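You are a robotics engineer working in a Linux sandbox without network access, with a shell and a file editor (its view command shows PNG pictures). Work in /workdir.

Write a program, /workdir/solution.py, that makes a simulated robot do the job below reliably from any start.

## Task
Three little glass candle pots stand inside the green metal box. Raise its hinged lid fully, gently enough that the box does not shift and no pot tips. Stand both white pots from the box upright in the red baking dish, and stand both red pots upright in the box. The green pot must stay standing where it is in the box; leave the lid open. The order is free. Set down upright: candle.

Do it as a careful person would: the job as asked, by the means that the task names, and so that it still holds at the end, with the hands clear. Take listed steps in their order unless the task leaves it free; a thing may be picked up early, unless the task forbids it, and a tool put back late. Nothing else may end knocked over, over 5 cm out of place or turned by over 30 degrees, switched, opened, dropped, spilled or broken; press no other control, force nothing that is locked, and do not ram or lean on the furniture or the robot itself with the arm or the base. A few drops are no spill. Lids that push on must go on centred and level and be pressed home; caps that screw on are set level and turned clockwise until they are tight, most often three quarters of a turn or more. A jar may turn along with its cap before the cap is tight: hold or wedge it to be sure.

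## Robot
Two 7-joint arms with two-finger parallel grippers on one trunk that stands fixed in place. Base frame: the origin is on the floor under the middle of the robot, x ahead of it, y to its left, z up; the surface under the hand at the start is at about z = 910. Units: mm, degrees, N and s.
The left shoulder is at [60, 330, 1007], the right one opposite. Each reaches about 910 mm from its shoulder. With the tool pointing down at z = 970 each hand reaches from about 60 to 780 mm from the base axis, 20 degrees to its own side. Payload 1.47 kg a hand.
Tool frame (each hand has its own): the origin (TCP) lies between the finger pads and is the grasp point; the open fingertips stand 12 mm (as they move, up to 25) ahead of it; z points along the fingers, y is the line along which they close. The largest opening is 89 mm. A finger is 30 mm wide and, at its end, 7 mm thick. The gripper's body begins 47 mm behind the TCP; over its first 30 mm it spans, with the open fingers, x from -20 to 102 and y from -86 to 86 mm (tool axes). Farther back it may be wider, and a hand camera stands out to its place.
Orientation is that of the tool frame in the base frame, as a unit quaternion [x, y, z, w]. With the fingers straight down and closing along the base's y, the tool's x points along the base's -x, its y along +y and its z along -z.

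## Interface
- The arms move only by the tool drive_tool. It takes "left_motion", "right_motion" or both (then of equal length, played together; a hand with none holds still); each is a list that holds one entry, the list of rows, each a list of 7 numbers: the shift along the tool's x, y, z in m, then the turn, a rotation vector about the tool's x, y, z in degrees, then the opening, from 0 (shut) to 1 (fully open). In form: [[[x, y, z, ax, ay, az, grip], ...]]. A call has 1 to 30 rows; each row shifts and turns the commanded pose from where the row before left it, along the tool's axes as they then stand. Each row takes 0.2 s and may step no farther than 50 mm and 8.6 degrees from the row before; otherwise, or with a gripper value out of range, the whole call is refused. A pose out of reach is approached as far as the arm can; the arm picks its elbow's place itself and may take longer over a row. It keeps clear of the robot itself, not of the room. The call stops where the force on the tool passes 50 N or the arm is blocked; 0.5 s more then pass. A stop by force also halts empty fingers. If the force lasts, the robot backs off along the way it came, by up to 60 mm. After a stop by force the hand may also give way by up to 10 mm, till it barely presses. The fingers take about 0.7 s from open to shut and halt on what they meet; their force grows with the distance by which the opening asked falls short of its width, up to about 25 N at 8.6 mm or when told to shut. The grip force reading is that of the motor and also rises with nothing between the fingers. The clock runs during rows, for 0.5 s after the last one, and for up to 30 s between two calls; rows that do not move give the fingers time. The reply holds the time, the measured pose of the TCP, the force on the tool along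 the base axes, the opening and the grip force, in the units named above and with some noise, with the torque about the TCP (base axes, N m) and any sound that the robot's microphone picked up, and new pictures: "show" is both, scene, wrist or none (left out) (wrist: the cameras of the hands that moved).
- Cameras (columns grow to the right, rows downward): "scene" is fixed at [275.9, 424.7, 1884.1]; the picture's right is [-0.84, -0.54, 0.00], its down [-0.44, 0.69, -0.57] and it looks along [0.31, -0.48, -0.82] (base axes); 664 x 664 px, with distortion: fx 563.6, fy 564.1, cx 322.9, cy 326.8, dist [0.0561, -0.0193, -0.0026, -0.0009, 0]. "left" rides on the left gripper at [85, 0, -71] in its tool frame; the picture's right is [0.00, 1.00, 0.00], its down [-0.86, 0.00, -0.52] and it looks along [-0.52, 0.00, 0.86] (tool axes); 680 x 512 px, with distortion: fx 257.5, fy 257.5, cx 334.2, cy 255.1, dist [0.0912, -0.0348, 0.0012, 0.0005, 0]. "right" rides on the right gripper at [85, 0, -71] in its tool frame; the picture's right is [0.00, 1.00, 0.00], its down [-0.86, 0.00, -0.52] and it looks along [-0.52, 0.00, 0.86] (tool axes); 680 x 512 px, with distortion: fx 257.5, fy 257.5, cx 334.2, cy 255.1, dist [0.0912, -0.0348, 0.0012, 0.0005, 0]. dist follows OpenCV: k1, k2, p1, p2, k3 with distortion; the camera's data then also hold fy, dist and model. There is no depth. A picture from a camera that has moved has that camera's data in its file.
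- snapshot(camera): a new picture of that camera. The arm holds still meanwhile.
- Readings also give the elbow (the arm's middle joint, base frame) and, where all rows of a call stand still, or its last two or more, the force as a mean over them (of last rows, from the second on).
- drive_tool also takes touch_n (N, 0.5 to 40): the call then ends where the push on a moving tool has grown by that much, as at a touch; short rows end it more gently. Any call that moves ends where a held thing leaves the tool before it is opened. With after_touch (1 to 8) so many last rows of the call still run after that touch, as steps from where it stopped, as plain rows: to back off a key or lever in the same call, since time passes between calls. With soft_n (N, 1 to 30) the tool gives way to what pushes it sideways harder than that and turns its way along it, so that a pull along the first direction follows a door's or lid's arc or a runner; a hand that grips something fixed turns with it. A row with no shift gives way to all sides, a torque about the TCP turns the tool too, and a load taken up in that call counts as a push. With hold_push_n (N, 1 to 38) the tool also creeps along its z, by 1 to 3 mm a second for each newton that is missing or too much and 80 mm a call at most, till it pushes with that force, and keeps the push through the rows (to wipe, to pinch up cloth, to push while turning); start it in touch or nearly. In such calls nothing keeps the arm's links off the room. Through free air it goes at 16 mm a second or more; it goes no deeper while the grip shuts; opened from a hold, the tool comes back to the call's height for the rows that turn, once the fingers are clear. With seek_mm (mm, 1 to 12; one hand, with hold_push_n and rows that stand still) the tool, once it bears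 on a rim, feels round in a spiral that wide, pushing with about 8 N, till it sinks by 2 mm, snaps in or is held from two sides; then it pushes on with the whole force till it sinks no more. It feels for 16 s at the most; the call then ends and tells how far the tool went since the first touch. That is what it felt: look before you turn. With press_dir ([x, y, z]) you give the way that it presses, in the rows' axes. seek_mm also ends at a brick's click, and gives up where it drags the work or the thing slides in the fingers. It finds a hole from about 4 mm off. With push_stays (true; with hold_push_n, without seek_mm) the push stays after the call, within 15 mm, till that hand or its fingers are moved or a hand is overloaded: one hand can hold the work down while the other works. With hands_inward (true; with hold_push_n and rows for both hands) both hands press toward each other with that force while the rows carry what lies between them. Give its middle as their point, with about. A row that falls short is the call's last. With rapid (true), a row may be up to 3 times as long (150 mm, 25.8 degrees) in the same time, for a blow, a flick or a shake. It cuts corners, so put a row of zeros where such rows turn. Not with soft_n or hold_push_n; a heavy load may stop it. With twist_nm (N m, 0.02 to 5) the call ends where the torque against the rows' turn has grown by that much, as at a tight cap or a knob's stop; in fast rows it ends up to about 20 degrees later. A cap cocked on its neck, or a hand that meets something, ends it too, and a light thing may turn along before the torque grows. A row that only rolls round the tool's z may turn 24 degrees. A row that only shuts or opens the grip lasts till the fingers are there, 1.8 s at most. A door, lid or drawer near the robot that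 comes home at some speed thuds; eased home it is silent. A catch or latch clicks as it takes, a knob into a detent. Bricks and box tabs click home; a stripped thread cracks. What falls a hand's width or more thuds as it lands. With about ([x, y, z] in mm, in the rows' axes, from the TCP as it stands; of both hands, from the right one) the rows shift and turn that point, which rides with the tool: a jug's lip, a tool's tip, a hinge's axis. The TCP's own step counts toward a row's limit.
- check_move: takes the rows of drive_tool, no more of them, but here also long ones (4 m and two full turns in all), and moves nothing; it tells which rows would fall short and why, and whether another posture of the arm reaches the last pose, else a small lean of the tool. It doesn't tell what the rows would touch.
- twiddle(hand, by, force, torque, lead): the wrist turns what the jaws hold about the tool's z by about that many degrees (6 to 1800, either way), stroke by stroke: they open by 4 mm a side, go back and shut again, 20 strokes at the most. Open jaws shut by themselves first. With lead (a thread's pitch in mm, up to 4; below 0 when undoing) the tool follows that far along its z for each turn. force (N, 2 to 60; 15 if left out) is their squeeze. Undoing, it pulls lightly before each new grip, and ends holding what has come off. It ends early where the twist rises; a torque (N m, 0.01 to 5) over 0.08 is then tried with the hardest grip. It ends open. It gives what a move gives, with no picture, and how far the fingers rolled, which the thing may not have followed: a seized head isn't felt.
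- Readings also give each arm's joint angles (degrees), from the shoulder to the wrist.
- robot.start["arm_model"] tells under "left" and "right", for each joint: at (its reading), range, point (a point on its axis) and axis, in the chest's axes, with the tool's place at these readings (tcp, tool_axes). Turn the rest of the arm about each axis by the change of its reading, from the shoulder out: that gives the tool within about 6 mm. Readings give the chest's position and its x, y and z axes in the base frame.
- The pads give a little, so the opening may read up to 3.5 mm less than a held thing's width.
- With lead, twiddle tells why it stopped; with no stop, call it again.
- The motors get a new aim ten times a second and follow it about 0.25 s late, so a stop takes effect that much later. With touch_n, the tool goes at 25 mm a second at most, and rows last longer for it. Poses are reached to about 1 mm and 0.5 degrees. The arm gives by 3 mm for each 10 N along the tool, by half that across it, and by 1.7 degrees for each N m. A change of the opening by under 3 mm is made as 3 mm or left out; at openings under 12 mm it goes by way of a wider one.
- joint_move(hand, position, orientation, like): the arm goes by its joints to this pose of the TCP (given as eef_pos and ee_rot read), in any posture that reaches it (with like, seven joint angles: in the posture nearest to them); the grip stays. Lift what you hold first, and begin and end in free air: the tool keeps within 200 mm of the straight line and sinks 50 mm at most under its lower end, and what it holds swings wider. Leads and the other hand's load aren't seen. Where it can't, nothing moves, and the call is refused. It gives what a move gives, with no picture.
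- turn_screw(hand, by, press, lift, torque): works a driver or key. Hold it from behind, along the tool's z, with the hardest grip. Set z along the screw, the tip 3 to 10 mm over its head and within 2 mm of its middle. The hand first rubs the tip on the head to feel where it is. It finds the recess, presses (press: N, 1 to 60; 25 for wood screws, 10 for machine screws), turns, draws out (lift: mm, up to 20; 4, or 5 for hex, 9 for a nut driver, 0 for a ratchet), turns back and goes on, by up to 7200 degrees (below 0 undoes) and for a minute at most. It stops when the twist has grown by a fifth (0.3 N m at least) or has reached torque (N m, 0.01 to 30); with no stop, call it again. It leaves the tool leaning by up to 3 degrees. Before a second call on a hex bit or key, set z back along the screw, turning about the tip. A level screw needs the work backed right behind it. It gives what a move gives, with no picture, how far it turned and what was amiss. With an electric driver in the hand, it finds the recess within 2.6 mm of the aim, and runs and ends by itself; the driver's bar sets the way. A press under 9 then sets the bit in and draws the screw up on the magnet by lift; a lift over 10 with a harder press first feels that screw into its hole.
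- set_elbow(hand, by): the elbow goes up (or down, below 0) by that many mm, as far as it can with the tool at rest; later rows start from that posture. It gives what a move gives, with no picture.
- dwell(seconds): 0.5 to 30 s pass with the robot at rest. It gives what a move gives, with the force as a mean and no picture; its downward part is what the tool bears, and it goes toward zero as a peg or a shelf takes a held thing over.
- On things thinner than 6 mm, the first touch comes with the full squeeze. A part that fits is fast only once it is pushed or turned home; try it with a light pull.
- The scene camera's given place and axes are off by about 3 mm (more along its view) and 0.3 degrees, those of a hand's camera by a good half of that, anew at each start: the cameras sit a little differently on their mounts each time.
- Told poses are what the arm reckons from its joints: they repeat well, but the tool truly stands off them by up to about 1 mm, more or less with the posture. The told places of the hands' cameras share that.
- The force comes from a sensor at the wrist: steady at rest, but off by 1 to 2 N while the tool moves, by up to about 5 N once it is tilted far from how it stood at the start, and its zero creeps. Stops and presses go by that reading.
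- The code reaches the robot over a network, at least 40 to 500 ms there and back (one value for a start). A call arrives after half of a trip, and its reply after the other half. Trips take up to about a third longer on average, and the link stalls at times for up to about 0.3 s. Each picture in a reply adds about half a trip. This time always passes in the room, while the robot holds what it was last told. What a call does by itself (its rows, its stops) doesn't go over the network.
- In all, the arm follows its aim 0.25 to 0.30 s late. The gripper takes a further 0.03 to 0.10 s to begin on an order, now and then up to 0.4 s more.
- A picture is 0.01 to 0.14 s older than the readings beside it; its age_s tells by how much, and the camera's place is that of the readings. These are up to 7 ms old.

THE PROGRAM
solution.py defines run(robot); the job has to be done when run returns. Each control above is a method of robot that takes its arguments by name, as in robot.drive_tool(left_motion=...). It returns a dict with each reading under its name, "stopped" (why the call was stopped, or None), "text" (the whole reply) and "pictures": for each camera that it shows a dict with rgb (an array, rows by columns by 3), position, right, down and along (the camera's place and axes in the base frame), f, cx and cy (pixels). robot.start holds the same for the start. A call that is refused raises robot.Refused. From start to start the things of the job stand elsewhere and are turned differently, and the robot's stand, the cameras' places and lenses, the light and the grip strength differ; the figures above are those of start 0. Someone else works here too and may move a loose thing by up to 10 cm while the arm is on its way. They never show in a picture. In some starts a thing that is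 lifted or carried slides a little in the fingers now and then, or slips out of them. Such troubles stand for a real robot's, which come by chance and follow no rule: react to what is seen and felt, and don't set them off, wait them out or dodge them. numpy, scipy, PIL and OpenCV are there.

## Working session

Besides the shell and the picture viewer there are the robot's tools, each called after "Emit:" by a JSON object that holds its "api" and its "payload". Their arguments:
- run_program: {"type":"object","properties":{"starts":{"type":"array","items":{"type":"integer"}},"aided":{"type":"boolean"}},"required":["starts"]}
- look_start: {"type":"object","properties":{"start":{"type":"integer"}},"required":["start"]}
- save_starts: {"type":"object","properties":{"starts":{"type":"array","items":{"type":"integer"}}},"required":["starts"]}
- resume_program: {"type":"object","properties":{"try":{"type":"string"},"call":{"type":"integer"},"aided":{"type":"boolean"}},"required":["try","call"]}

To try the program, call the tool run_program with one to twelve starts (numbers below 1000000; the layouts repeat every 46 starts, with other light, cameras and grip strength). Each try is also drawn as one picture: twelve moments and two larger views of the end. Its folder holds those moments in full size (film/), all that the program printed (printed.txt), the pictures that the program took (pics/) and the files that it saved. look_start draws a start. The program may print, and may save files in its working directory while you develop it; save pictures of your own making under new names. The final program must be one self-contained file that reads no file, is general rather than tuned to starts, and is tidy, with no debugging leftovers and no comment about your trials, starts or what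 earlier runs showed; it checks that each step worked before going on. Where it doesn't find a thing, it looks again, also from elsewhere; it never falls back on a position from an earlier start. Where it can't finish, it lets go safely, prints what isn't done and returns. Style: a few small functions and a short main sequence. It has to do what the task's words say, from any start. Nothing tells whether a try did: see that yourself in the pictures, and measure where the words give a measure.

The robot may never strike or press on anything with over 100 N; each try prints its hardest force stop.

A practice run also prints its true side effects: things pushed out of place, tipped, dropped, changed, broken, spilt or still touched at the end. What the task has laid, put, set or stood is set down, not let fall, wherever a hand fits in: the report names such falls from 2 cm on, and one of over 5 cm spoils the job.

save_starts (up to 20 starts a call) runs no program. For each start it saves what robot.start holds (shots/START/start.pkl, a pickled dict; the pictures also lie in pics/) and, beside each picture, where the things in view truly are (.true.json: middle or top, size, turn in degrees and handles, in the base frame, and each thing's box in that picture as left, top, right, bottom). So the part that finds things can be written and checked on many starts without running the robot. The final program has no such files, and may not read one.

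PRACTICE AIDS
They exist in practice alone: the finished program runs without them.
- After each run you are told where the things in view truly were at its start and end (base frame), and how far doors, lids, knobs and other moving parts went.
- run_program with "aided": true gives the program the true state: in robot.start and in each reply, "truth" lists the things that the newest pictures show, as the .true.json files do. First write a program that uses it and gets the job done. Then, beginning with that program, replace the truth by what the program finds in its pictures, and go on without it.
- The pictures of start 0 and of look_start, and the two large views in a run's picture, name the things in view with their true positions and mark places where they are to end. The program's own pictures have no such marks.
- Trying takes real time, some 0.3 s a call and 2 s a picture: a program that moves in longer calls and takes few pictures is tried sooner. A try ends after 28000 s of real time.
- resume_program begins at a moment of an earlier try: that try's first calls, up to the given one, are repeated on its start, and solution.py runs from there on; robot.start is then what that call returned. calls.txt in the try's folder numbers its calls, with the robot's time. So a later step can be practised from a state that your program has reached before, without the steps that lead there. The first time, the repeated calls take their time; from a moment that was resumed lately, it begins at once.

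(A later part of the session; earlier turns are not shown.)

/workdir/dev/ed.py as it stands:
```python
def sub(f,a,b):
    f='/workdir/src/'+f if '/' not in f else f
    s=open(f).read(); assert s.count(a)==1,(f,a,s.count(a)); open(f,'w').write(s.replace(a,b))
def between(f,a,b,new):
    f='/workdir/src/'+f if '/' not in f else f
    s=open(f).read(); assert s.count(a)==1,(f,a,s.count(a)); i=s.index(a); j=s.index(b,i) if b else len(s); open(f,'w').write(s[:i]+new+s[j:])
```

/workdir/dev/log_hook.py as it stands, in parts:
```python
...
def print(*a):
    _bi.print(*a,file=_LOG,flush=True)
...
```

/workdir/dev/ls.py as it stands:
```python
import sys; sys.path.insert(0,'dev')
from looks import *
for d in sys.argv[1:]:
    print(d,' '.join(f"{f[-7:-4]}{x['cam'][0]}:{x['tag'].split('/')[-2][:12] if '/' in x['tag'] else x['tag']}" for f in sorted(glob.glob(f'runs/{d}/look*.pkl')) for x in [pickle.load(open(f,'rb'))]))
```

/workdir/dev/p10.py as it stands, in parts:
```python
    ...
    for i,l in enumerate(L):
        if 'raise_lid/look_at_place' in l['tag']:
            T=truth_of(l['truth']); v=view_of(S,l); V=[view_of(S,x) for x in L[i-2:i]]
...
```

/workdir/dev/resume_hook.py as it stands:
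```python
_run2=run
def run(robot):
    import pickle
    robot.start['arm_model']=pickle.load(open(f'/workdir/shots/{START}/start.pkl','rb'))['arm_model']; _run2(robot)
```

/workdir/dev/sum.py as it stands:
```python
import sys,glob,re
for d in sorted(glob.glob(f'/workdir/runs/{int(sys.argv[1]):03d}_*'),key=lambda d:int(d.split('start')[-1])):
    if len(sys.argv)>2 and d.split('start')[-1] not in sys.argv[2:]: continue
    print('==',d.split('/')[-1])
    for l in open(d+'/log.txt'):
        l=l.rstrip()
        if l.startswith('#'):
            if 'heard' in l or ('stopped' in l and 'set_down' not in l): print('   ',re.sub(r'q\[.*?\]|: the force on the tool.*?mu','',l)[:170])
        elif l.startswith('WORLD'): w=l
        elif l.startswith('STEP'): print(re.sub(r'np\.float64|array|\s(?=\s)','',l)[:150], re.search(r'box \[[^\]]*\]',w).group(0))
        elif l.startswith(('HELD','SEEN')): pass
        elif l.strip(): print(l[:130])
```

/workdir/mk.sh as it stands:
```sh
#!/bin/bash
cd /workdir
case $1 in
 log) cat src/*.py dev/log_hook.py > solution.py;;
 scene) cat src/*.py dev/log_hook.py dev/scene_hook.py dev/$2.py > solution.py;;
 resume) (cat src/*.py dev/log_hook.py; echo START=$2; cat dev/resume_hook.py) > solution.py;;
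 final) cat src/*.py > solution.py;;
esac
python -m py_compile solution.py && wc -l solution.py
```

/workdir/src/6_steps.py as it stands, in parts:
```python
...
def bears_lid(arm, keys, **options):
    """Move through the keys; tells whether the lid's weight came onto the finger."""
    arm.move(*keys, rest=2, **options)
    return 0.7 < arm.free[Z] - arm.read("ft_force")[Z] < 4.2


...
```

```bash
cd /workdir && python dev/sum.py 46 35 36 | cut -c1-170; grep "raise_lid" runs/046_start36/log.txt | sed 's/raise_lid\///; s/q\[[^]]*\]//; s/  */ /g' | cut -c1-190 | awk '/undo_catch|bears|back_out/' | grep -v feel_front | head -42
```

```text
== 046_start35
STEP raise_lid left (30,) (-58, -88, 58) (-6, 34, 52, 100) 25s box [650.7 -73.9  -0.1]
STEP carry right white[ 654. -147. 914.] (6, 19.0, 0.0) [67. 6.] dish 12s box [652.8 -74.7   0.4]
STEP carry right white[652. 4. 914.] (14, 19.0, 0.0) [79. 14.] dish 10s box [652.4 -74.8   0.5]
STEP carry right red[430. 218. 910.] (6, 19.0, 0.0) [56. 6.] box 13s box [652.7 -74.8   0.5]
STEP carry left red[518. 172. 910.] (6, 19.0, 0.0) [-19. 6.] box 13s box [652.8 -73.3   0.1]
STEP carry left red[910. 195. 910.] (54, 19.0, 0.0) [-19. 54.] ('counter', 10, 250) 18s box [652.5 -73.2  -0. ]
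STEP carry left red[665. 174. 910.] (22, 5, 0.0) [-14. 22.] box 6s box [652.6 -73.5   0.1]
Done.
END
== 046_start36
STEP raise_lid right (30,) (-58, -55, 52) (-6, 25, 52, 100) 25s box [635.  -49.   -0.2]
    #46 127s raise_lid/back_out r [ 542.2 -133.9  949.2] F[-0.8, 0.4, 0.5] g88.9/0   {'heard': 'click'} [(-0.0, [721.0, -50.0])]
the catch did not come undone
STEP raise_lid right (30,) (-58, -55, 52) (-6, 25, 52, 100) 21s box [636.4 -49.1  -0.2]
STEP carry right white[ 636. -126. 914.] (6, 19.0, 0.0) [70. 6.] dish 12s box [637.8 -50.1  -1. ]
STEP carry right white[636. 26. 914.] (6, 19.0, 0.0) [72. 6.] dish 7s box [637.7 -49.4  -1.1]
STEP carry left red[601. 278. 910.] (6, 19.0, 0.0) [-6. 6.] box 6s box [637.7 -49.6  -1. ]
STEP carry right red[420. 111. 910.] (6, 19.0, 0.0) [51. 6.] box 5s box [637.5 -49.7  -1.1]
Done.
END
#26 76s undo_catch/press_sides/move_both l [601.6 62.6 992.4] F[0.3, -0.2, -0.3] g88.9/0 [(-0.0, [719.0, -50.0])] R[541.1, -137.0, 947.8] F[-1.2, -0.3, 0.2]
#27 77s undo_catch/press_sides/move_both l [601.4 61.1 992.4] F[0.6, 0.1, -0.3] g88.9/0 [(-0.0, [719.0, -50.0])] R[541.1, -137.0, 947.8] F[-1.1, 0.5, 0.4]
#28 78s undo_catch/press_sides/move_both l [601.9 60.1 992.3] F[0.5, 0.2, -0.4] g88.9/0 [(-0.0, [719.0, -50.0])] R[541.1, -135.2, 947.0] F[-0.8, 0.4, 0.4]
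#29 80s undo_catch/press_sides/move_both l [601.9 60.1 992.4] F[0.4, 0.1, -0.5] g88.9/0 [(-0.0, [719.0, -50.0])] R[541.2, -134.4, 947.1] F[-1.0, -0.2, 0.3]
#30 81s undo_catch/press_sides/move_both l [601.9 59.6 992.5] F[0.7, 1.2, -0.4] g88.9/0 [(-0.0, [719.0, -50.0])] R[541.3, -133.4, 947.2] F[-0.8, 0.1, 0.1]
#31 82s undo_catch/press_sides/move_both l [601.8 59.4 991.8] F[0.9, 2.6, 0.2] g88.9/0 [(-0.0, [719.0, -50.0])] R[541.2, -133.2, 947.1] F[-1.2, -2.0, -0.2]
#32 84s undo_catch/press_sides/move_both l [602. 59.3 991.6] F[-0.4, 4.5, 0.3] g88.9/0 [(-0.0, [719.0, -50.0])] R[541.2, -133.2, 947.0] F[-2.6, -3.7, 1.9]
#33 85s undo_catch/press_sides/move_both l [602.2 59.1 991.4] F[-1.5, 7.1, 0.6] g88.9/0 [(-0.0, [719.0, -50.0])] R[541.1, -133.0, 946.9] F[-1.7, -6.5, 2.0]
#34 86s undo_catch/press_sides/move_both l [602.1 59. 991.4] F[-0.2, 9.0, 0.7] g88.9/0 [(-0.0, [719.0, -50.0])] R[541.0, -132.9, 946.9] F[-1.0, -8.9, 1.9]
#35 88s undo_catch/press_sides/move_both l [603.2 58.9 991.1] F[-1.4, 12.9, 1.6] g89.2/0 [(-0.0, [719.0, -50.0])] R[541.3, -132.5, 946.8] F[-0.6, -12.4, 2.4]
#36 89s undo_catch/press_sides/move_both l [603.7 58.8 991. ] F[-0.7, 16.1, 1.7] g89.2/1 [(-0.0, [720.0, -51.0])] R[541.4, -132.2, 946.8] F[-2.7, -16.6, 3.5]
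#37 90s undo_catch/press_sides/move_both l [603.8 58.8 991. ] F[0.7, 17.7, 2.1] g89.2/0 [(-0.0, [720.0, -51.0])] R[541.3, -132.0, 946.8] F[-1.8, -18.2, 3.0]
#38 93s undo_catch/move_both l [604.1 59. 991.1] F[1.1, 17.4, 1.6] g89.2/0 [(-0.0, [720.0, -51.0])] R[539.4, -130.7, 949.7] F[-3.4, -16.9, -1.8]
#39 96s undo_catch/move_both l [605.2 59.2 991.2] F[1.8, 18.1, 1.4] g89.2/1 [(2.7, [721.0, -51.0])] R[540.9, -129.9, 953.4] F[-3.8, -16.6, -3.4]
#40 98s undo_catch/move_both l [601.8 58.9 991.4] F[1.5, 2.2, -1.0] g88.9/0 [(3.3, [720.0, -51.0])] R[541.2, -132.1, 954.9] F[-1.9, -2.0, -3.2]
#41 102s back_out l [ 601.2 88.3 1091.4] F[0.3, -0.3, -0.8] g88.9/0 [(3.4, [720.0, -51.0])] 
#42 107s bears_lid r [ 536.4 -131.8 966.7] F[-1.1, -0.4, -1.9] g88.9/0 [(5.1, [720.0, -51.0])] 
#43 113s bears_lid r [ 542.6 -132.1 1014.5] F[-2.2, 0.4, -0.6] g88.9/0 [(19.9, [720.0, -51.0])] 
#44 114s back_out l [ 601.3 88.7 1091.4] F[0.2, 0.0, -0.6] g88.9/0 [(19.8, [720.0, -51.0])] 
#45 120s back_out r [ 539.8 -131.7 960.8] F[-3.4, -0.4, -1.5] g88.9/0 [(4.4, [720.0, -50.0])] 
#46 127s back_out r [ 542.2 -133.9 949.2] F[-0.8, 0.4, 0.5] g88.9/0 {'heard': 'click'} [(-0.0, [721.0, -50.0])] 
#47 133s back_out r [ 517. -140.7 1048.8] F[-0.8, 0.2, 0.1] g88.9/0 [(-0.0, [721.0, -50.0])] 
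#72 207s undo_catch/press_sides/move_both l [603.4 61.9 993.3] F[0.6, 0.3, -0.4] g88.9/0 [(-0.0, [721.0, -50.0])] R[541.4, -137.3, 947.6] F[-0.6, 0.6, 0.4]
#73 208s undo_catch/press_sides/move_both l [603.2 60.8 993.2] F[0.1, 0.4, -0.4] g88.9/0 [(-0.0, [721.0, -50.0])] R[541.6, -136.2, 947.9] F[-0.6, 0.3, 0.2]
#74 210s undo_catch/press_sides/move_both l [604.1 59.8 993.1] F[0.4, 0.7, -0.4] g88.9/0 [(-0.0, [721.0, -50.0])] R[540.6, -135.2, 947.8] F[-0.3, 0.3, 0.5]
#75 211s undo_catch/press_sides/move_both l [603.9 59.6 992.5] F[0.7, 2.3, 0.1] g88.9/0 [(-0.0, [721.0, -50.0])] R[540.9, -133.9, 947.8] F[-0.6, 0.5, 0.3]
#76 212s undo_catch/press_sides/move_both l [603.8 59.5 992.5] F[0.9, 2.6, 0.0] g88.9/1 [(-0.0, [721.0, -50.0])] R[541.1, -132.9, 947.9] F[-0.5, 0.2, 0.3]
#77 213s undo_catch/press_sides/move_both l [603.8 59.5 992.5] F[1.0, 2.9, 0.1] g88.9/0 [(-0.0, [721.0, -50.0])] R[541.1, -132.9, 947.9] F[-0.3, 0.4, 0.5]
#78 215s undo_catch/press_sides/move_both l [603.8 59.5 992.5] F[0.9, 2.9, 0.0] g88.9/0 [(-0.0, [721.0, -50.0])] R[541.4, -132.7, 947.9] F[-0.7, -1.5, 0.0]
#79 216s undo_catch/press_sides/move_both l [603.8 59.4 992.5] F[0.9, 4.2, 0.0] g88.9/0 [(-0.0, [721.0, -50.0])] R[541.5, -132.6, 947.9] F[0.6, -3.6, 0.2]
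#80 217s undo_catch/press_sides/move_both l [604. 59.2 992.3] F[-1.1, 7.1, 0.6] g88.9/1 [(-0.0, [721.0, -50.0])] R[541.7, -132.6, 947.9] F[-0.6, -6.2, 0.2]
#81 219s undo_catch/press_sides/move_both l [604.2 59.1 992.2] F[-1.5, 9.8, 1.0] g88.9/1 [(-0.0, [721.0, -50.0])] R[541.7, -132.4, 947.8] F[-1.3, -10.6, 2.4]
#82 220s undo_catch/press_sides/move_both l [604.2 59. 992.1] F[-0.1, 12.5, 0.9] g89.2/0 [(-0.0, [721.0, -50.0])] R[541.8, -132.3, 947.8] F[-3.1, -13.2, 3.1]
#83 221s undo_catch/press_sides/move_both l [605.4 58.8 992.2] F[-1.3, 17.2, 2.5] g89.2/0 [(-0.0, [721.0, -51.0])] R[541.6, -131.8, 947.7] F[0.5, -16.2, 2.6]
#84 222s undo_catch/press_sides/move_both l [605.5 58.8 992.2] F[0.3, 18.7, 2.3] g89.2/0 [(-0.0, [721.0, -51.0])] R[541.6, -131.7, 947.7] F[-0.9, -19.1, 3.4]
#85 225s undo_catch/move_both l [605.7 58.9 992.2] F[0.4, 18.9, 2.3] g89.2/0 [(0.3, [721.0, -51.0])] R[540.6, -130.8, 951.4] F[-2.8, -17.4, -1.9]
#86 228s undo_catch/move_both l [606. 59.1 991.9] F[1.2, 18.6, 2.0] g89.2/0 [(3.7, [722.0, -51.0])] R[542.2, -130.0, 955.7] F[-4.1, -17.8, -1.4]
#87 231s undo_catch/move_both l [604.9 59.5 992.1] F[1.8, 4.1, -0.4] g88.9/0 [(3.8, [721.0, -51.0])] R[541.4, -131.0, 956.5] F[-2.1, -2.8, -1.6]
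#88 234s back_out l [ 604.7 88.5 1090.7] F[0.4, 0.3, -0.5] g88.9/0 [(3.7, [721.0, -51.0])] 
#89 240s bears_lid r [ 536.8 -130.3 966.1] F[-2.3, -0.6, -1.4] g88.9/0 [(5.0, [721.0, -51.0])] 
#90 245s bears_lid r [ 544. -131.2 1013.1] F[-0.6, 0.5, -1.6] g88.9/0 [(19.9, [721.0, -51.0])] 
#95 257s bears_lid l [ 602. 30.4 1071.9] F[-0.5, 0.3, -2.2] g88.9/0 [(26.1, [721.0, -51.0])] 
```

```bash
cd /workdir && cat > dev/weights.py <<'E'
import glob,re,numpy as np
A=[];B=[]
for f in sorted(glob.glob('runs/0[2-9]*/log.txt')):
    L=[l for l in open(f) if l.startswith('#') and 'raise_lid' in l]
    free={}
    for a,b in zip(L,L[1:]):
        t=a.split()[2]; h=a.split()[3]; F=np.array(eval(re.search(r'F(\[.*?\])',a).group(1)))
        if t.endswith('reach_in'): free[h]=F
        if t.endswith('bears_lid') and not b.split()[2].endswith('bears_lid') and h in free:
            ang=float(re.search(r'\[\(([-\d.]+)',a).group(1)); (A if ang<22 else B).append((round(free[h][2]-F[2],1),f[5:-8],ang))
for X in (A,B): X.sort(); print(len(X),[x[0] for x in X],X[:3])
E
python dev/weights.py; python dev/ls.py 046_start36 | head -c 300
```

```text
52 [np.float64(0.5), np.float64(0.9), np.float64(1.2), np.float64(1.3), np.float64(1.4), np.float64(1.4), np.float64(1.4), np.float64(1.4), np.float64(1.4), np.float64(1.4), np.float64(1.5), np.float64(1.5), np.float64(1.5), np.float64(1.6), np.float64(1.6), np.float64(1.6), np.float64(1.7), np.float64(1.7), np.float64(1.7), np.float64(1.7), np.float64(1.7), np.float64(1.7), np.float64(1.8), np.float64(1.8), np.float64(1.8), np.float64(1.8), np.float64(1.8), np.float64(1.8), np.float64(1.8), np.float64(1.9), np.float64(1.9), np.float64(1.9), np.float64(1.9), np.float64(1.9), np.float64(1.9), np.float64(1.9), np.float64(1.9), np.float64(1.9), np.float64(2.0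), np.float64(2.0), np.float64(2.0), np.float64(2.0), np.float64(2.0), np.float64(2.0), np.float64(2.1), np.float64(2.2), np.float64(2.2), np.float64(2.2), np.float64(2.3), np.float64(2.3), np.float64(2.3), np.float64(2.4)] [(np.float64(0.5), '046_start36', 19.9), (np.float64(0.9), '045_start32', 19.2), (np.float64(1.2), '046_start33', 20.2)]
51 [np.float64(1.2), np.float64(1.2), np.float64(1.4), np.float64(1.4), np.float64(1.4), np.float64(1.4), np.float64(1.5), np.float64(1.5), np.float64(1.5), np.float64(1.5), np.float64(1.5), np.float64(1.6), np.float64(1.6), np.float64(1.6), np.float64(1.7), np.float64(1.7), np.float64(1.7), np.float64(1.7), np.float64(1.7), np.float64(1.7), np.float64(1.7), np.float64(1.7), np.float64(1.7), np.float64(1.8), np.float64(1.8), np.float64(1.8), np.float64(1.8), np.float64(1.8), np.float64(1.8), np.float64(1.8), np.float64(1.8), np.float64(1.8), np.float64(1.8), np.float64(1.9), np.float64(1.9), np.float64(1.9), np.float64(1.9), np.float64(1.9), np.float64(1.9), np.float64(1.9), np.float64(1.9), np.float64(1.9), np.float64(2.0), np.float64(2.1), np.float64(2.1), np.float64(2.1), np.float64(2.1), np.float64(2.2), np.float64(2.2), np.float64(2.3), np.float64(2.4)] [(np.float64(1.2), '028_start20', 26.0), (np.float64(1.2), '043_start19', 26.4), (np.float64(1.4), '029_start1', 27.0)]
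046_start36 001l:survey 002r:survey 003r:look_at_plac 004l:survey 005r:survey 006r:look_at_plac 007l:survey 008r:survey 009r:look_at_pot 010r:look_at_pot 011r:look_at_pot 012r:look_at_plac 013r:look_at_plac 014l:survey 015r:survey 016r:look_at_pot 017r:look_at_pot 018r:look_at_pot 019r:look_at_plac 
```

```bash
cd /workdir && awk '/STEP carry right red/{f=1} /STEP carry left red\[910/{f=0} f' runs/046_start35/log.txt | sed 's/q\[[^]]*\]//; s/  */ /g' | cut -c1-330 | head -50
```

```text
STEP carry right red[430. 218. 910.] (6, 19.0, 0.0) [56. 6.] box 13s
#126 327s carry/travel r [ 430.2 218.8 1037. ] F[0.1, 0.4, -0.2] g65.6/0 
#127 328s carry/close_on r [ 429.9 218.6 1037. ] F[0.1, 0.3, -0.3] g65.6/0 
SEEN [(0.93, 'red', array([0.5, 1.5]), 1.0)]
#129 330s carry/close_on r [ 430.1 220.1 1036.1] F[-0.1, 0.0, -0.3] g65.6/0 
#130 333s carry/close_on r [430. 219.7 991.7] F[0.2, 0.3, -0.3] g65.6/0 
SEEN [(0.91, 'red', array([ 0.2, -0.3]), 1.0)]
#132 334s carry/close_on r [429.8 219.9 991.9] F[-0.1, 0.2, -0.4] g65.6/0 
#133 337s carry/close_on r [430.2 220. 946.2] F[0.1, 0.2, -0.1] g65.6/0 
SEEN [(0.89, 'red', array([-1. , -0.5]), 1.0)]
#135 341s carry/close_on r [430.2 220.1 946.1] F[0.2, 0.2, -0.2] g49.3/24 
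#136 344s carry/rise/back_out r [ 429.7 220.4 1036.2] F[0.1, 0.2, -1.2] g49.3/24 
#137 352s carry/set_down/travel r [ 475.7 174.5 1036.9] F[-0.1, 0.0, -1.5] g49.3/24 
#138 354s carry/set_down r [ 475.7 174.5 1036.3] F[0.1, 0.1, -1.3] g49.3/24 
#139 357s carry/set_down r [520.1 173.8 992. ] F[-0.2, 0.2, -1.3] g49.3/25 
#140 362s carry/set_down/lower r [520.4 174.6 955.4] F[0.2, 0.0, -1.0] g49.3/24 
#141 364s carry/set_down/lower r [520.6 174.3 945.5] F[0.2, 0.2, 0.0] g49.3/24 stopped in row 8 (right hand): the force on the tool changed by as muc 
#142 367s carry/set_down/lower r [520.4 174.1 945.3] F[0.2, 0.3, -0.2] g64.0/0 
#143 370s carry/set_down/rise/back_out r [ 475.3 173.4 1035.7] F[0.4, 0.1, 0.0] g64.0/0 
#144 375s go_home r [ 441.3 -380.5 1221.4] F[0.1, 0.4, 0.0] g88.3/0 
WORLD box [652.8 -73.3 0.1] lid 105.0 dish [ 602.3 -319.1 4.3] wall 968.0 [('green', [651.5, -72.0, 914.0], ''), ('red', [518.5, 171.5, 910.0], ''), ('white', [558.0, -322.5, 915.0], ''), ('white', [647.5, -315.0, 915.0], ''), ('red', [910.5, 194.5, 910.0], '')] []
STEP carry left red[518. 172. 910.] (6, 19.0, 0.0) [-19. 6.] box 13s
#147 392s carry/travel l [ 517.4 171.7 1035.6] F[-0.1, 0.8, 0.0] g64.3/0 
#148 394s carry/close_on l [ 517.4 171.8 1035.7] F[-0.4, 1.0, -0.2] g64.3/0 
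SEEN [(0.92, 'red', array([-0.1, 5.9]), 1.0)]
#150 395s carry/close_on l [ 518.9 177.4 1036.4] F[-0.5, 0.8, 0.1] g64.3/0 
#151 398s carry/close_on l [518.7 177.5 992.1] F[-0.4, 0.9, 0.1] g64.3/0 
SEEN [(0.95, 'red', array([ 0.9, -2.4]), 1.0)]
#153 400s carry/close_on l [519.5 175.2 991.6] F[-0.1, 0.8, 0.0] g64.3/0 
#154 402s carry/close_on l [519.7 175.2 945.9] F[0.0, 0.6, 0.1] g64.3/0 
SEEN [(0.95, 'red', array([-0.5, 0. ]), 1.0)]
#156 405s carry/close_on l [519.8 175.1 945.8] F[-0.3, 0.9, 0.1] g49.6/24 
#157 408s carry/rise/back_out l [ 519. 175.1 1036.4] F[-0.1, 0.9, -0.9] g49.6/24 
#158 414s carry/set_down/travel l [ 606.7 0.8 1040.5] F[-0.3, 0.9, -0.2] g49.6/25 
#159 415s carry/set_down l [ 606.7 0.7 1040. ] F[-0.2, 0.8, -1.1] g49.6/24 
#161 419s carry/set_down l [651.9 1.2 996.7] F[-0.3, 1.2, -0.8] g49.6/25 
#163 424s carry/set_down/lower l [653. -0.5 960.5] F[0.0, 1.0, -0.6] g49.6/25 
#164 426s carry/set_down/lower l [653.1 -0.4 949.4] F[0.0, 0.8, 0.4] g49.6/24 stopped in row 9 (left hand): the force on the tool changed by as much 
#165 429s carry/set_down/lower l [653.1 -0.3 949.1] F[-0.3, 1.0, -0.2] g64.3/0 
#166 432s carry/set_down/rise/back_out l [ 607.5 0.5 1039.8] F[0.1, 0.7, 0.1] g64.3/0 
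#167 436s go_home l [ 440.1 380.4 1219.4] F[1.0, 1.6, 0.0] g87.0/0 
#168 438s go_home/take_post l [ 440.2 380.6 1219.8] F[0.8, 1.6, 0.0] g87.0/0 
#169 439s go_home/take_post l [ 440.1 379.4 1219.9] F[0.8, 1.6, -0.1] g87.0/0 
WORLD box [652.5 -73.2 -0. ] lid 105.0 dish [ 602.3 -319. 4.4] wall 968.0 [('green', [653.0, -73.0, 914.0], ''), ('white', [558.0, -322.5, 915.0], ''), ('red', [652.0, -2.5, 914.0], ''), ('white', [647.5, -315.5, 915.0], ''), ('red', [910.5, 195.0, 910.0], '')] []
```

```bash
cd /workdir && python - <<'E'
import sys; sys.path.insert(0,'dev')
from ed import *
sub('6_steps.py','return 0.7 < arm.free[Z]','return 0.4 < arm.free[Z]')
E
./mk.sh log; mkdir -p dev/bak && cp -r src dev/bak/src_046; df -h /workdir | tail -1; du -sh runs
```

```text
1327 solution.py
/dev/vda        252G  4.9G   77G   7% /
3.3G	runs
```

Emit:
{"api": "run_program", "payload": {"starts": [460,461,462,463,464,465,469,470,472,474,478,480], "aided": true}}

```text
start 460: the program ran to its end; ended at 472 s after 173 calls; force stops 0; side effects: none; picture: runs/047_start460/film.png
truly, at the start (base frame, mm): cash box lid middle [630.0, 0.0, 986.0], turned to -0.0 degrees (shut 0.0, open 105.0); dish top [509.0, -330.0, 915.0], turned -171.0 degrees; votive candle middle [861.0, 195.0, 937.0], turned 151.0 degrees; votive candle middle [725.0, 281.0, 937.0], turned 115.0 degrees; baking dish middle [509.0, -330.0, 939.0], turned -171.0 degrees; cash box middle [632.0, 0.0, 936.0], turned -90.0 degrees
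truly, at the end (base frame, mm): cash box lid middle [763.0, 0.0, 1044.0], turned to 105.0 degrees (shut 0.0, open 105.0); votive candle middle [556.0, -323.0, 942.0], turned -64.0 degrees; dish top [509.0, -330.0, 915.0], turned -171.0 degrees; votive candle middle [466.0, -338.0, 942.0], turned -65.0 degrees; votive candle middle [634.0, -75.0, 941.0], turned 165.0 degrees; cash box top [633.0, -1.0, 914.0], turned -90.0 degrees; votive candle middle [635.0, 68.0, 941.0], turned 55.0 degrees; votive candle middle [633.0, -1.0, 941.0], turned 0.0 degrees; baking dish middle [509.0, -330.0, 939.0], turned -171.0 degrees; kettle lid middle [707.0, 665.0, 1061.0], turned -160.0 degrees
truly, parts that move: cash box lid turns from 0 (shut) to 105 (open) degrees: -0 at the start, -0 to 105 on the way, 105 at the end; blind vane six turns from 0 (shut) to 70 (open) degrees: 0 at the start, 0 to 0 on the way, 0 at the end; blind vane five turns from 0 (shut) to 70 (open) degrees: 0 at the start, 0 to 0 on the way, 0 at the end; blind vane seven turns from 0 (shut) to 70 (open) degrees: 0 at the start, 0 to 0 on the way, 0 at the end; blind vane four turns from 0 (shut) to 70 (open) degrees: 0 at the start, 0 to 0 on the way, 0 at the end; blind vane eight turns from 0 (shut) to 70 (open) degrees: 0 at the start, 0 to 0 on the way, 0 at the end
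{'Done.': 1}

start 461: the program ran to its end; ended at 422 s after 157 calls; force stops 0; side effects: none; picture: runs/047_start461/film.png
truly, at the start (base frame, mm): cash box lid middle [648.0, -123.0, 986.0], turned to -0.0 degrees (shut 0.0, open 105.0); dish top [589.0, -375.0, 915.0], turned -7.0 degrees; votive candle middle [889.0, 230.0, 937.0], turned 26.0 degrees; votive candle middle [549.0, 292.0, 937.0], turned 12.0 degrees
truly, at the end (base frame, mm): cash box lid middle [781.0, -123.0, 1044.0], turned to 105.0 degrees (shut 0.0, open 105.0); votive candle middle [542.0, -367.0, 942.0], turned -83.0 degrees; dish top [589.0, -375.0, 915.0], turned -7.0 degrees; votive candle middle [634.0, -379.0, 942.0], turned -68.0 degrees; votive candle middle [649.0, -51.0, 941.0], turned -58.0 degrees; cash box top [651.0, -123.0, 914.0], turned -90.0 degrees; votive candle middle [649.0, -198.0, 941.0], turned 12.0 degrees; votive candle middle [651.0, -123.0, 941.0], turned 0.0 degrees; baking dish middle [589.0, -375.0, 939.0], turned -7.0 degrees; kettle lid middle [757.0, 615.0, 1061.0], turned -160.0 degrees; cash box middle [651.0, -123.0, 936.0], turned -90.0 degrees
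truly, parts that move: cash box lid turns from 0 (shut) to 105 (open) degrees: -0 at the start, -0 to 105 on the way, 105 at the end; blind vane seven turns from 0 (shut) to 70 (open) degrees: 0 at the start, 0 to 0 on the way, 0 at the end; blind vane six turns from 0 (shut) to 70 (open) degrees: 0 at the start, 0 to 0 on the way, 0 at the end; blind vane eight turns from 0 (shut) to 70 (open) degrees: 0 at the start, 0 to 0 on the way, 0 at the end; blind vane five turns from 0 (shut) to 70 (open) degrees: 0 at the start, 0 to 0 on the way, 0 at the end; blind vane nine turns from 0 (shut) to 70 (open) degrees: 0 at the start, 0 to 0 on the way, 0 at the end
{'Done.': 1}

start 462: the program ran to its end; ended at 443 s after 175 calls; force stops 0; side effects: none; picture: runs/047_start462/film.png
truly, at the start (base frame, mm): cash box lid middle [602.0, 0.0, 986.0], turned to -0.0 degrees (shut 0.0, open 105.0); dish top [542.0, -316.0, 915.0], turned 157.0 degrees; votive candle middle [787.0, 146.0, 937.0], turned -14.0 degrees; votive candle middle [588.0, 374.0, 937.0], turned -13.0 degrees
truly, at the end (base frame, mm): cash box lid middle [736.0, 2.0, 1044.0], turned to 105.0 degrees (shut 0.0, open 105.0); votive candle middle [499.0, -299.0, 942.0], turned -59.0 degrees; dish top [542.0, -316.0, 915.0], turned 157.0 degrees; votive candle middle [580.0, -337.0, 942.0], turned -65.0 degrees; votive candle middle [604.0, -72.0, 941.0], turned -63.0 degrees; cash box top [606.0, 0.0, 914.0], turned -89.0 degrees; votive candle middle [605.0, 72.0, 941.0], turned -80.0 degrees; votive candle middle [606.0, 0.0, 941.0], turned 1.0 degrees; baking dish middle [542.0, -316.0, 939.0], turned 157.0 degrees
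truly, parts that move: cash box lid turns from 0 (shut) to 105 (open) degrees: -0 at the start, -0 to 105 on the way, 105 at the end; pull-out bread board slides from 0 (shut) to 300 (open) mm: 0 at the start, 0 to 0 on the way, 0 at the end; utensil drawer slides from 0 (shut) to 390 (open) mm: 0 at the start, 0 to 0 on the way, 0 at the end; blind vane six turns from 0 (shut) to 70 (open) degrees: 0 at the start, 0 to 0 on the way, 0 at the end; blind vane five turns from 0 (shut) to 70 (open) degrees: 0 at the start, 0 to 0 on the way, 0 at the end; blind vane seven turns from 0 (shut) to 70 (open) degrees: 0 at the start, 0 to 0 on the way, 0 at the end
{'Done.': 1}

start 463: the program ran to its end; ended at 451 s after 185 calls; force stops 0; side effects: none; picture: runs/047_start463/film.png
truly, at the start (base frame, mm): cash box lid middle [548.0, -14.0, 986.0], turned to -0.0 degrees (shut 0.0, open 105.0); dish top [500.0, -284.0, 915.0], turned 0.0 degrees; votive candle middle [768.0, 331.0, 937.0], turned -178.0 degrees; votive candle middle [425.0, 192.0, 937.0], turned 4.0 degrees; baking dish middle [500.0, -284.0, 939.0], turned 0.0 degrees; cash box middle [550.0, -14.0, 936.0], turned -90.0 degrees
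truly, at the end (base frame, mm): cash box lid middle [681.0, -13.0, 1044.0], turned to 105.0 degrees (shut 0.0, open 105.0); votive candle middle [456.0, -284.0, 942.0], turned -62.0 degrees; dish top [500.0, -284.0, 915.0], turned 0.0 degrees; votive candle middle [544.0, -285.0, 942.0], turned -61.0 degrees; votive candle middle [549.0, -86.0, 941.0], turned 111.0 degrees; cash box top [551.0, -14.0, 914.0], turned -90.0 degrees; votive candle middle [550.0, 56.0, 941.0], turned -39.0 degrees; votive candle middle [551.0, -14.0, 941.0], turned 0.0 degrees; baking dish middle [500.0, -284.0, 939.0], turned 0.0 degrees; pepper shaker middle [740.0, -284.0, 948.0], turned 0.0 degrees; kettle lid middle [657.0, 715.0, 1061.0], turned -160.0 degrees; sponge middle [735.0, -540.0, 925.0]
truly, parts that move: cash box lid turns from 0 (shut) to 105 (open) degrees: -0 at the start, -0 to 105 on the way, 105 at the end; blind vane seven turns from 0 (shut) to 70 (open) degrees: 0 at the start, 0 to 0 on the way, 0 at the end; blind vane six turns from 0 (shut) to 70 (open) degrees: 0 at the start, 0 to 0 on the way, 0 at the end; blind vane eight turns from 0 (shut) to 70 (open) degrees: 0 at the start, 0 to 0 on the way, 0 at the end; blind vane five turns from 0 (shut) to 70 (open) degrees: 0 at the start, 0 to 0 on the way, 0 at the end; blind vane nine turns from 0 (shut) to 70 (open) degrees: 0 at the start, 0 to 0 on the way, 0 at the end
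{'the red pot is not where it was': 1, 'Done.': 1}

start 464: the program ran to its end; ended at 494 s after 180 calls; force stops 0; side effects: none; picture: runs/047_start464/film.png
truly, at the start (base frame, mm): cash box lid middle [698.0, 0.0, 986.0], turned to -0.0 degrees (shut 0.0, open 105.0); dish top [582.0, -309.0, 915.0], turned -94.0 degrees; votive candle middle [912.0, 210.0, 937.0], turned -85.0 degrees; votive candle middle [533.0, 338.0, 937.0], turned 10.0 degrees; baking dish middle [582.0, -309.0, 939.0], turned -94.0 degrees
truly, at the end (base frame, mm): cash box lid middle [831.0, 0.0, 1044.0], turned to 105.0 degrees (shut 0.0, open 105.0); votive candle middle [578.0, -353.0, 942.0], turned -64.0 degrees; dish top [582.0, -309.0, 915.0], turned -94.0 degrees; votive candle middle [584.0, -264.0, 942.0], turned -54.0 degrees; votive candle middle [704.0, -74.0, 941.0], turned -138.0 degrees; cash box top [701.0, -1.0, 914.0], turned -89.0 degrees; votive candle middle [704.0, 76.0, 941.0], turned -63.0 degrees; votive candle middle [701.0, -1.0, 941.0], turned 1.0 degrees; baking dish middle [582.0, -309.0, 939.0], turned -94.0 degrees
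truly, parts that move: cash box lid turns from 0 (shut) to 105 (open) degrees: -0 at the start, -0 to 105 on the way, 105 at the end; blind vane six turns from 0 (shut) to 70 (open) degrees: 0 at the start, 0 to 0 on the way, 0 at the end; blind vane five turns from 0 (shut) to 70 (open) degrees: 0 at the start, 0 to 0 on the way, 0 at the end; blind vane seven turns from 0 (shut) to 70 (open) degrees: 0 at the start, 0 to 0 on the way, 0 at the end; blind vane four turns from 0 (shut) to 70 (open) degrees: 0 at the start, 0 to 0 on the way, 0 at the end; blind vane eight turns from 0 (shut) to 70 (open) degrees: 0 at the start, 0 to 0 on the way, 0 at the end
{'Done.': 1}

start 465: the program ran to its end; ended at 511 s after 211 calls; force stops 0; side effects: none; picture: runs/047_start465/film.png
truly, at the start (base frame, mm): cash box lid middle [548.0, -133.0, 986.0], turned to -0.0 degrees (shut 0.0, open 105.0); dish top [506.0, -363.0, 915.0], turned 2.0 degrees; votive candle middle [751.0, 289.0, 937.0], turned 45.0 degrees; votive candle middle [373.0, 181.0, 937.0], turned -119.0 degrees; cash box middle [550.0, -133.0, 936.0], turned -90.0 degrees
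truly, at the end (base frame, mm): cash box lid middle [682.0, -132.0, 1044.0], turned to 105.0 degrees (shut 0.0, open 105.0); votive candle middle [554.0, -377.0, 942.0], turned -84.0 degrees; dish top [508.0, -380.0, 915.0], turned 2.0 degrees; votive candle middle [462.0, -381.0, 942.0], turned -70.0 degrees; votive candle middle [553.0, -61.0, 941.0], turned -26.0 degrees; cash box top [552.0, -133.0, 914.0], turned -90.0 degrees; votive candle middle [551.0, -206.0, 941.0], turned -111.0 degrees; votive candle middle [552.0, -133.0, 941.0], turned 0.0 degrees; baking dish middle [508.0, -380.0, 939.0], turned 2.0 degrees; kettle lid middle [657.0, 615.0, 1061.0], turned -160.0 degrees; stove kettle middle [670.0, 620.0, 1038.0], turned -160.0 degrees; cash box middle [552.0, -133.0, 936.0], turned -90.0 degrees; pepper shaker middle [740.0, -403.0, 948.0], turned 0.0 degrees
truly, parts that move: cash box lid turns from 0 (shut) to 105 (open) degrees: -0 at the start, -0 to 105 on the way, 105 at the end; pull-out bread board slides from 0 (shut) to 300 (open) mm: 0 at the start, 0 to 0 on the way, 0 at the end; utensil drawer slides from 0 (shut) to 390 (open) mm: 0 at the start, 0 to 0 on the way, 0 at the end; blind vane seven turns from 0 (shut) to 70 (open) degrees: 0 at the start, 0 to 0 on the way, 0 at the end; blind vane eight turns from 0 (shut) to 70 (open) degrees: 0 at the start, 0 to 0 on the way, 0 at the end; blind vane six turns from 0 (shut) to 70 (open) degrees: 0 at the start, 0 to 0 on the way, 0 at the end; blind vane five turns from 0 (shut) to 70 (open) degrees: 0 at the start, 0 to 0 on the way, 0 at the end
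{"the right hand's move ended early: stopped in row 5 (right hand): the held thing left the ": 1, 'the red pot slipped out of the fingers': 1, 'Done.': 1}

start 469: the program ran to its end; ended at 414 s after 157 calls; force stops 0; side effects: none; picture: runs/047_start469/film.png
truly, at the start (base frame, mm): cash box lid middle [598.0, -62.0, 986.0], turned to -0.0 degrees (shut 0.0, open 105.0); dish top [550.0, -332.0, 915.0], turned 0.0 degrees; votive candle middle [711.0, 230.0, 937.0], turned 81.0 degrees; votive candle middle [476.0, 280.0, 937.0], turned -173.0 degrees
truly, at the end (base frame, mm): cash box lid middle [731.0, -61.0, 1044.0], turned to 105.0 degrees (shut 0.0, open 105.0); votive candle middle [507.0, -336.0, 942.0], turned -78.0 degrees; dish top [550.0, -332.0, 915.0], turned 0.0 degrees; votive candle middle [598.0, -336.0, 942.0], turned -65.0 degrees; votive candle middle [603.0, 12.0, 941.0], turned 22.0 degrees; cash box top [601.0, -62.0, 914.0], turned -90.0 degrees; votive candle middle [604.0, -136.0, 941.0], turned 123.0 degrees; votive candle middle [601.0, -62.0, 941.0], turned 0.0 degrees; baking dish middle [550.0, -332.0, 939.0], turned 0.0 degrees; kettle lid middle [707.0, 665.0, 1061.0], turned -160.0 degrees; pepper shaker middle [790.0, -332.0, 948.0], turned 0.0 degrees
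truly, parts that move: cash box lid turns from 0 (shut) to 105 (open) degrees: -0 at the start, -0 to 105 on the way, 105 at the end; blind vane seven turns from 0 (shut) to 70 (open) degrees: 0 at the start, 0 to 0 on the way, 0 at the end; blind vane eight turns from 0 (shut) to 70 (open) degrees: 0 at the start, 0 to 0 on the way, 0 at the end
{'Done.': 1}

start 470: the program ran to its end; ended at 411 s after 169 calls; force stops 0; side effects: none; picture: runs/047_start470/film.png
truly, at the start (base frame, mm): cash box lid middle [544.0, 0.0, 986.0], turned to -0.0 degrees (shut 0.0, open 105.0); dish top [530.0, -285.0, 915.0], turned -176.0 degrees; votive candle middle [460.0, 339.0, 937.0], turned 148.0 degrees; votive candle middle [625.0, 378.0, 937.0], turned 106.0 degrees; baking dish middle [530.0, -285.0, 939.0], turned -176.0 degrees; cash box middle [546.0, 0.0, 936.0], turned -90.0 degrees
truly, at the end (base frame, mm): cash box lid middle [677.0, 0.0, 1044.0], turned to 105.0 degrees (shut 0.0, open 105.0); votive candle middle [572.0, -282.0, 942.0], turned -64.0 degrees; dish top [530.0, -285.0, 915.0], turned -176.0 degrees; votive candle middle [485.0, -288.0, 942.0], turned -62.0 degrees; votive candle middle [553.0, 74.0, 941.0], turned 82.0 degrees; cash box top [547.0, 1.0, 914.0], turned -90.0 degrees; votive candle middle [552.0, -73.0, 941.0], turned 29.0 degrees; votive candle middle [547.0, 1.0, 941.0], turned 0.0 degrees; baking dish middle [530.0, -285.0, 939.0], turned -176.0 degrees; pepper shaker middle [736.0, -270.0, 948.0], turned 0.0 degrees
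truly, parts that move: cash box lid turns from 0 (shut) to 105 (open) degrees: -0 at the start, -0 to 105 on the way, 105 at the end
{'the white pot slipped out of the fingers': 1, 'Done.': 1}

start 472: the program ran to its end; ended at 372 s after 151 calls; force stops 0; side effects: none; picture: runs/047_start472/film.png
truly, at the start (base frame, mm): cash box lid middle [598.0, -46.0, 986.0], turned to -0.0 degrees (shut 0.0, open 105.0); dish top [550.0, -316.0, 915.0], turned 0.0 degrees; votive candle middle [801.0, 125.0, 937.0], turned -127.0 degrees; votive candle middle [439.0, 384.0, 937.0], turned -104.0 degrees; baking dish middle [550.0, -316.0, 939.0], turned 0.0 degrees; cash box middle [600.0, -46.0, 936.0], turned -90.0 degrees
truly, at the end (base frame, mm): cash box lid middle [731.0, -45.0, 1044.0], turned to 105.0 degrees (shut 0.0, open 105.0); votive candle middle [591.0, -315.0, 942.0], turned -61.0 degrees; dish top [550.0, -316.0, 915.0], turned 0.0 degrees; votive candle middle [505.0, -316.0, 942.0], turned -1.0 degrees; votive candle middle [599.0, 23.0, 941.0], turned -131.0 degrees; cash box top [601.0, -46.0, 914.0], turned -90.0 degrees; votive candle middle [602.0, -123.0, 941.0], turned 178.0 degrees; votive candle middle [601.0, -46.0, 941.0], turned 0.0 degrees; baking dish middle [550.0, -316.0, 939.0], turned 0.0 degrees; kettle lid middle [707.0, 665.0, 1061.0], turned -160.0 degrees
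truly, parts that move: cash box lid turns from 0 (shut) to 105 (open) degrees: -0 at the start, -0 to 105 on the way, 105 at the end; blind vane six turns from 0 (shut) to 70 (open) degrees: 0 at the start, 0 to 0 on the way, 0 at the end; blind vane seven turns from 0 (shut) to 70 (open) degrees: 0 at the start, 0 to 0 on the way, 0 at the end; blind vane eight turns from 0 (shut) to 70 (open) degrees: 0 at the start, 0 to 0 on the way, 0 at the end; blind vane five turns from 0 (shut) to 70 (open) degrees: 0 at the start, 0 to 0 on the way, 0 at the end
{'Done.': 1}

start 474: the program ran to its end; ended at 457 s after 177 calls; force stops 0; side effects: none; picture: runs/047_start474/film.png
truly, at the start (base frame, mm): cash box lid middle [746.0, 50.0, 986.0], turned to -0.0 degrees (shut 0.0, open 105.0); dish top [696.0, -270.0, 915.0], turned -157.0 degrees; votive candle middle [809.0, 392.0, 937.0], turned -105.0 degrees; votive candle middle [602.0, 125.0, 937.0], turned -70.0 degrees
truly, at the end (base frame, mm): cash box lid middle [879.0, 49.0, 1044.0], turned to 105.0 degrees (shut 0.0, open 105.0); votive candle middle [645.0, -267.0, 942.0], turned 11.0 degrees; dish top [696.0, -270.0, 915.0], turned -157.0 degrees; votive candle middle [738.0, -253.0, 942.0], turned -56.0 degrees; votive candle middle [751.0, 123.0, 941.0], turned -176.0 degrees; cash box top [749.0, 50.0, 914.0], turned -90.0 degrees; votive candle middle [745.0, -22.0, 941.0], turned -50.0 degrees; votive candle middle [749.0, 50.0, 941.0], turned 0.0 degrees; baking dish middle [696.0, -270.0, 939.0], turned -157.0 degrees
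truly, parts that move: cash box lid turns from 0 (shut) to 105 (open) degrees: -0 at the start, -0 to 105 on the way, 105 at the end; pull-out bread board slides from 0 (shut) to 300 (open) mm: 0 at the start, 0 to 0 on the way, 0 at the end; utensil drawer slides from 0 (shut) to 390 (open) mm: 0 at the start, 0 to 0 on the way, 0 at the end; blind vane four turns from 0 (shut) to 70 (open) degrees: 0 at the start, 0 to 0 on the way, 0 at the end; blind vane three turns from 0 (shut) to 70 (open) degrees: 0 at the start, 0 to 0 on the way, 0 at the end; blind vane five turns from 0 (shut) to 70 (open) degrees: 0 at the start, 0 to 0 on the way, 0 at the end; blind vane two turns from 0 (shut) to 70 (open) degrees: 0 at the start, 0 to 0 on the way, 0 at the end; blind vane one turns from 0 (shut) to 70 (open) degrees: 0 at the start, 0 to 0 on the way, 0 at the end
{'the box is not where it was': 2, 'Done.': 1}

start 478: the program ran to its end; ended at 395 s after 154 calls; force stops 0; side effects: none; picture: runs/047_start478/film.png
truly, at the start (base frame, mm): cash box lid middle [548.0, 178.0, 986.0], turned to -0.0 degrees (shut 0.0, open 105.0); dish top [544.0, -229.0, 915.0], turned -50.0 degrees; votive candle middle [777.0, 384.0, 937.0], turned -120.0 degrees; votive candle middle [658.0, 414.0, 937.0], turned -116.0 degrees; cash box middle [550.0, 178.0, 936.0], turned -90.0 degrees; baking dish middle [544.0, -229.0, 939.0], turned -50.0 degrees
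truly, at the end (base frame, mm): cash box lid middle [681.0, 178.0, 1044.0], turned to 105.0 degrees (shut 0.0, open 105.0); votive candle middle [574.0, -263.0, 942.0], turned -73.0 degrees; dish top [544.0, -229.0, 915.0], turned -50.0 degrees; votive candle middle [515.0, -198.0, 942.0], turned -55.0 degrees; votive candle middle [550.0, 252.0, 941.0], turned -143.0 degrees; cash box top [551.0, 178.0, 914.0], turned -90.0 degrees; votive candle middle [549.0, 103.0, 941.0], turned 172.0 degrees; votive candle middle [551.0, 178.0, 941.0], turned 0.0 degrees; baking dish middle [544.0, -229.0, 939.0], turned -50.0 degrees; cash box middle [551.0, 178.0, 936.0], turned -90.0 degrees; kettle lid middle [657.0, 715.0, 1061.0], turned -160.0 degrees; sponge middle [735.0, -540.0, 925.0]
truly, parts that move: cash box lid turns from 0 (shut) to 105 (open) degrees: -0 at the start, -0 to 105 on the way, 105 at the end; pull-out bread board slides from 0 (shut) to 300 (open) mm: 0 at the start, 0 to 0 on the way, 0 at the end; utensil drawer slides from 0 (shut) to 390 (open) mm: 0 at the start, 0 to 0 on the way, 0 at the end; blind vane two turns from 0 (shut) to 70 (open) degrees: 0 at the start, 0 to 0 on the way, 0 at the end; blind vane three turns from 0 (shut) to 70 (open) degrees: 0 at the start, 0 to 0 on the way, 0 at the end; blind vane one turns from 0 (shut) to 70 (open) degrees: 0 at the start, 0 to 0 on the way, 0 at the end; blind vane four turns from 0 (shut) to 70 (open) degrees: 0 at the start, 0 to 0 on the way, 0 at the end
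{'Done.': 1}

start 480: the program ran to its end; ended at 388 s after 155 calls; force stops 0; side effects: none; picture: runs/047_start480/film.png
truly, at the start (base frame, mm): cash box lid middle [700.0, 50.0, 986.0], turned to -0.0 degrees (shut 0.0, open 105.0); dish top [510.0, -86.0, 915.0], turned 86.0 degrees; votive candle middle [703.0, 267.0, 937.0], turned 56.0 degrees; votive candle middle [757.0, 433.0, 937.0], turned -99.0 degrees; baking dish middle [510.0, -86.0, 939.0], turned 86.0 degrees
truly, at the end (base frame, mm): cash box lid middle [834.0, 51.0, 1044.0], turned to 105.0 degrees (shut 0.0, open 105.0); votive candle middle [510.0, -129.0, 942.0], turned 21.0 degrees; dish top [510.0, -86.0, 915.0], turned 86.0 degrees; votive candle middle [514.0, -40.0, 942.0], turned 42.0 degrees; votive candle middle [705.0, -24.0, 941.0], turned -6.0 degrees; cash box top [704.0, 50.0, 914.0], turned -90.0 degrees; votive candle middle [705.0, 126.0, 941.0], turned -175.0 degrees; votive candle middle [704.0, 50.0, 941.0], turned 0.0 degrees; baking dish middle [510.0, -86.0, 939.0], turned 86.0 degrees
truly, parts that move: cash box lid turns from 0 (shut) to 105 (open) degrees: -0 at the start, -0 to 105 on the way, 105 at the end; blind vane six turns from 0 (shut) to 70 (open) degrees: 0 at the start, 0 to 0 on the way, 0 at the end; blind vane five turns from 0 (shut) to 70 (open) degrees: 0 at the start, 0 to 0 on the way, 0 at the end; blind vane seven turns from 0 (shut) to 70 (open) degrees: 0 at the start, 0 to 0 on the way, 0 at the end; blind vane four turns from 0 (shut) to 70 (open) degrees: 0 at the start, 0 to 0 on the way, 0 at the end; blind vane eight turns from 0 (shut) to 70 (open) degrees: 0 at the start, 0 to 0 on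 the way, 0 at the end
{'Done.': 1}
```

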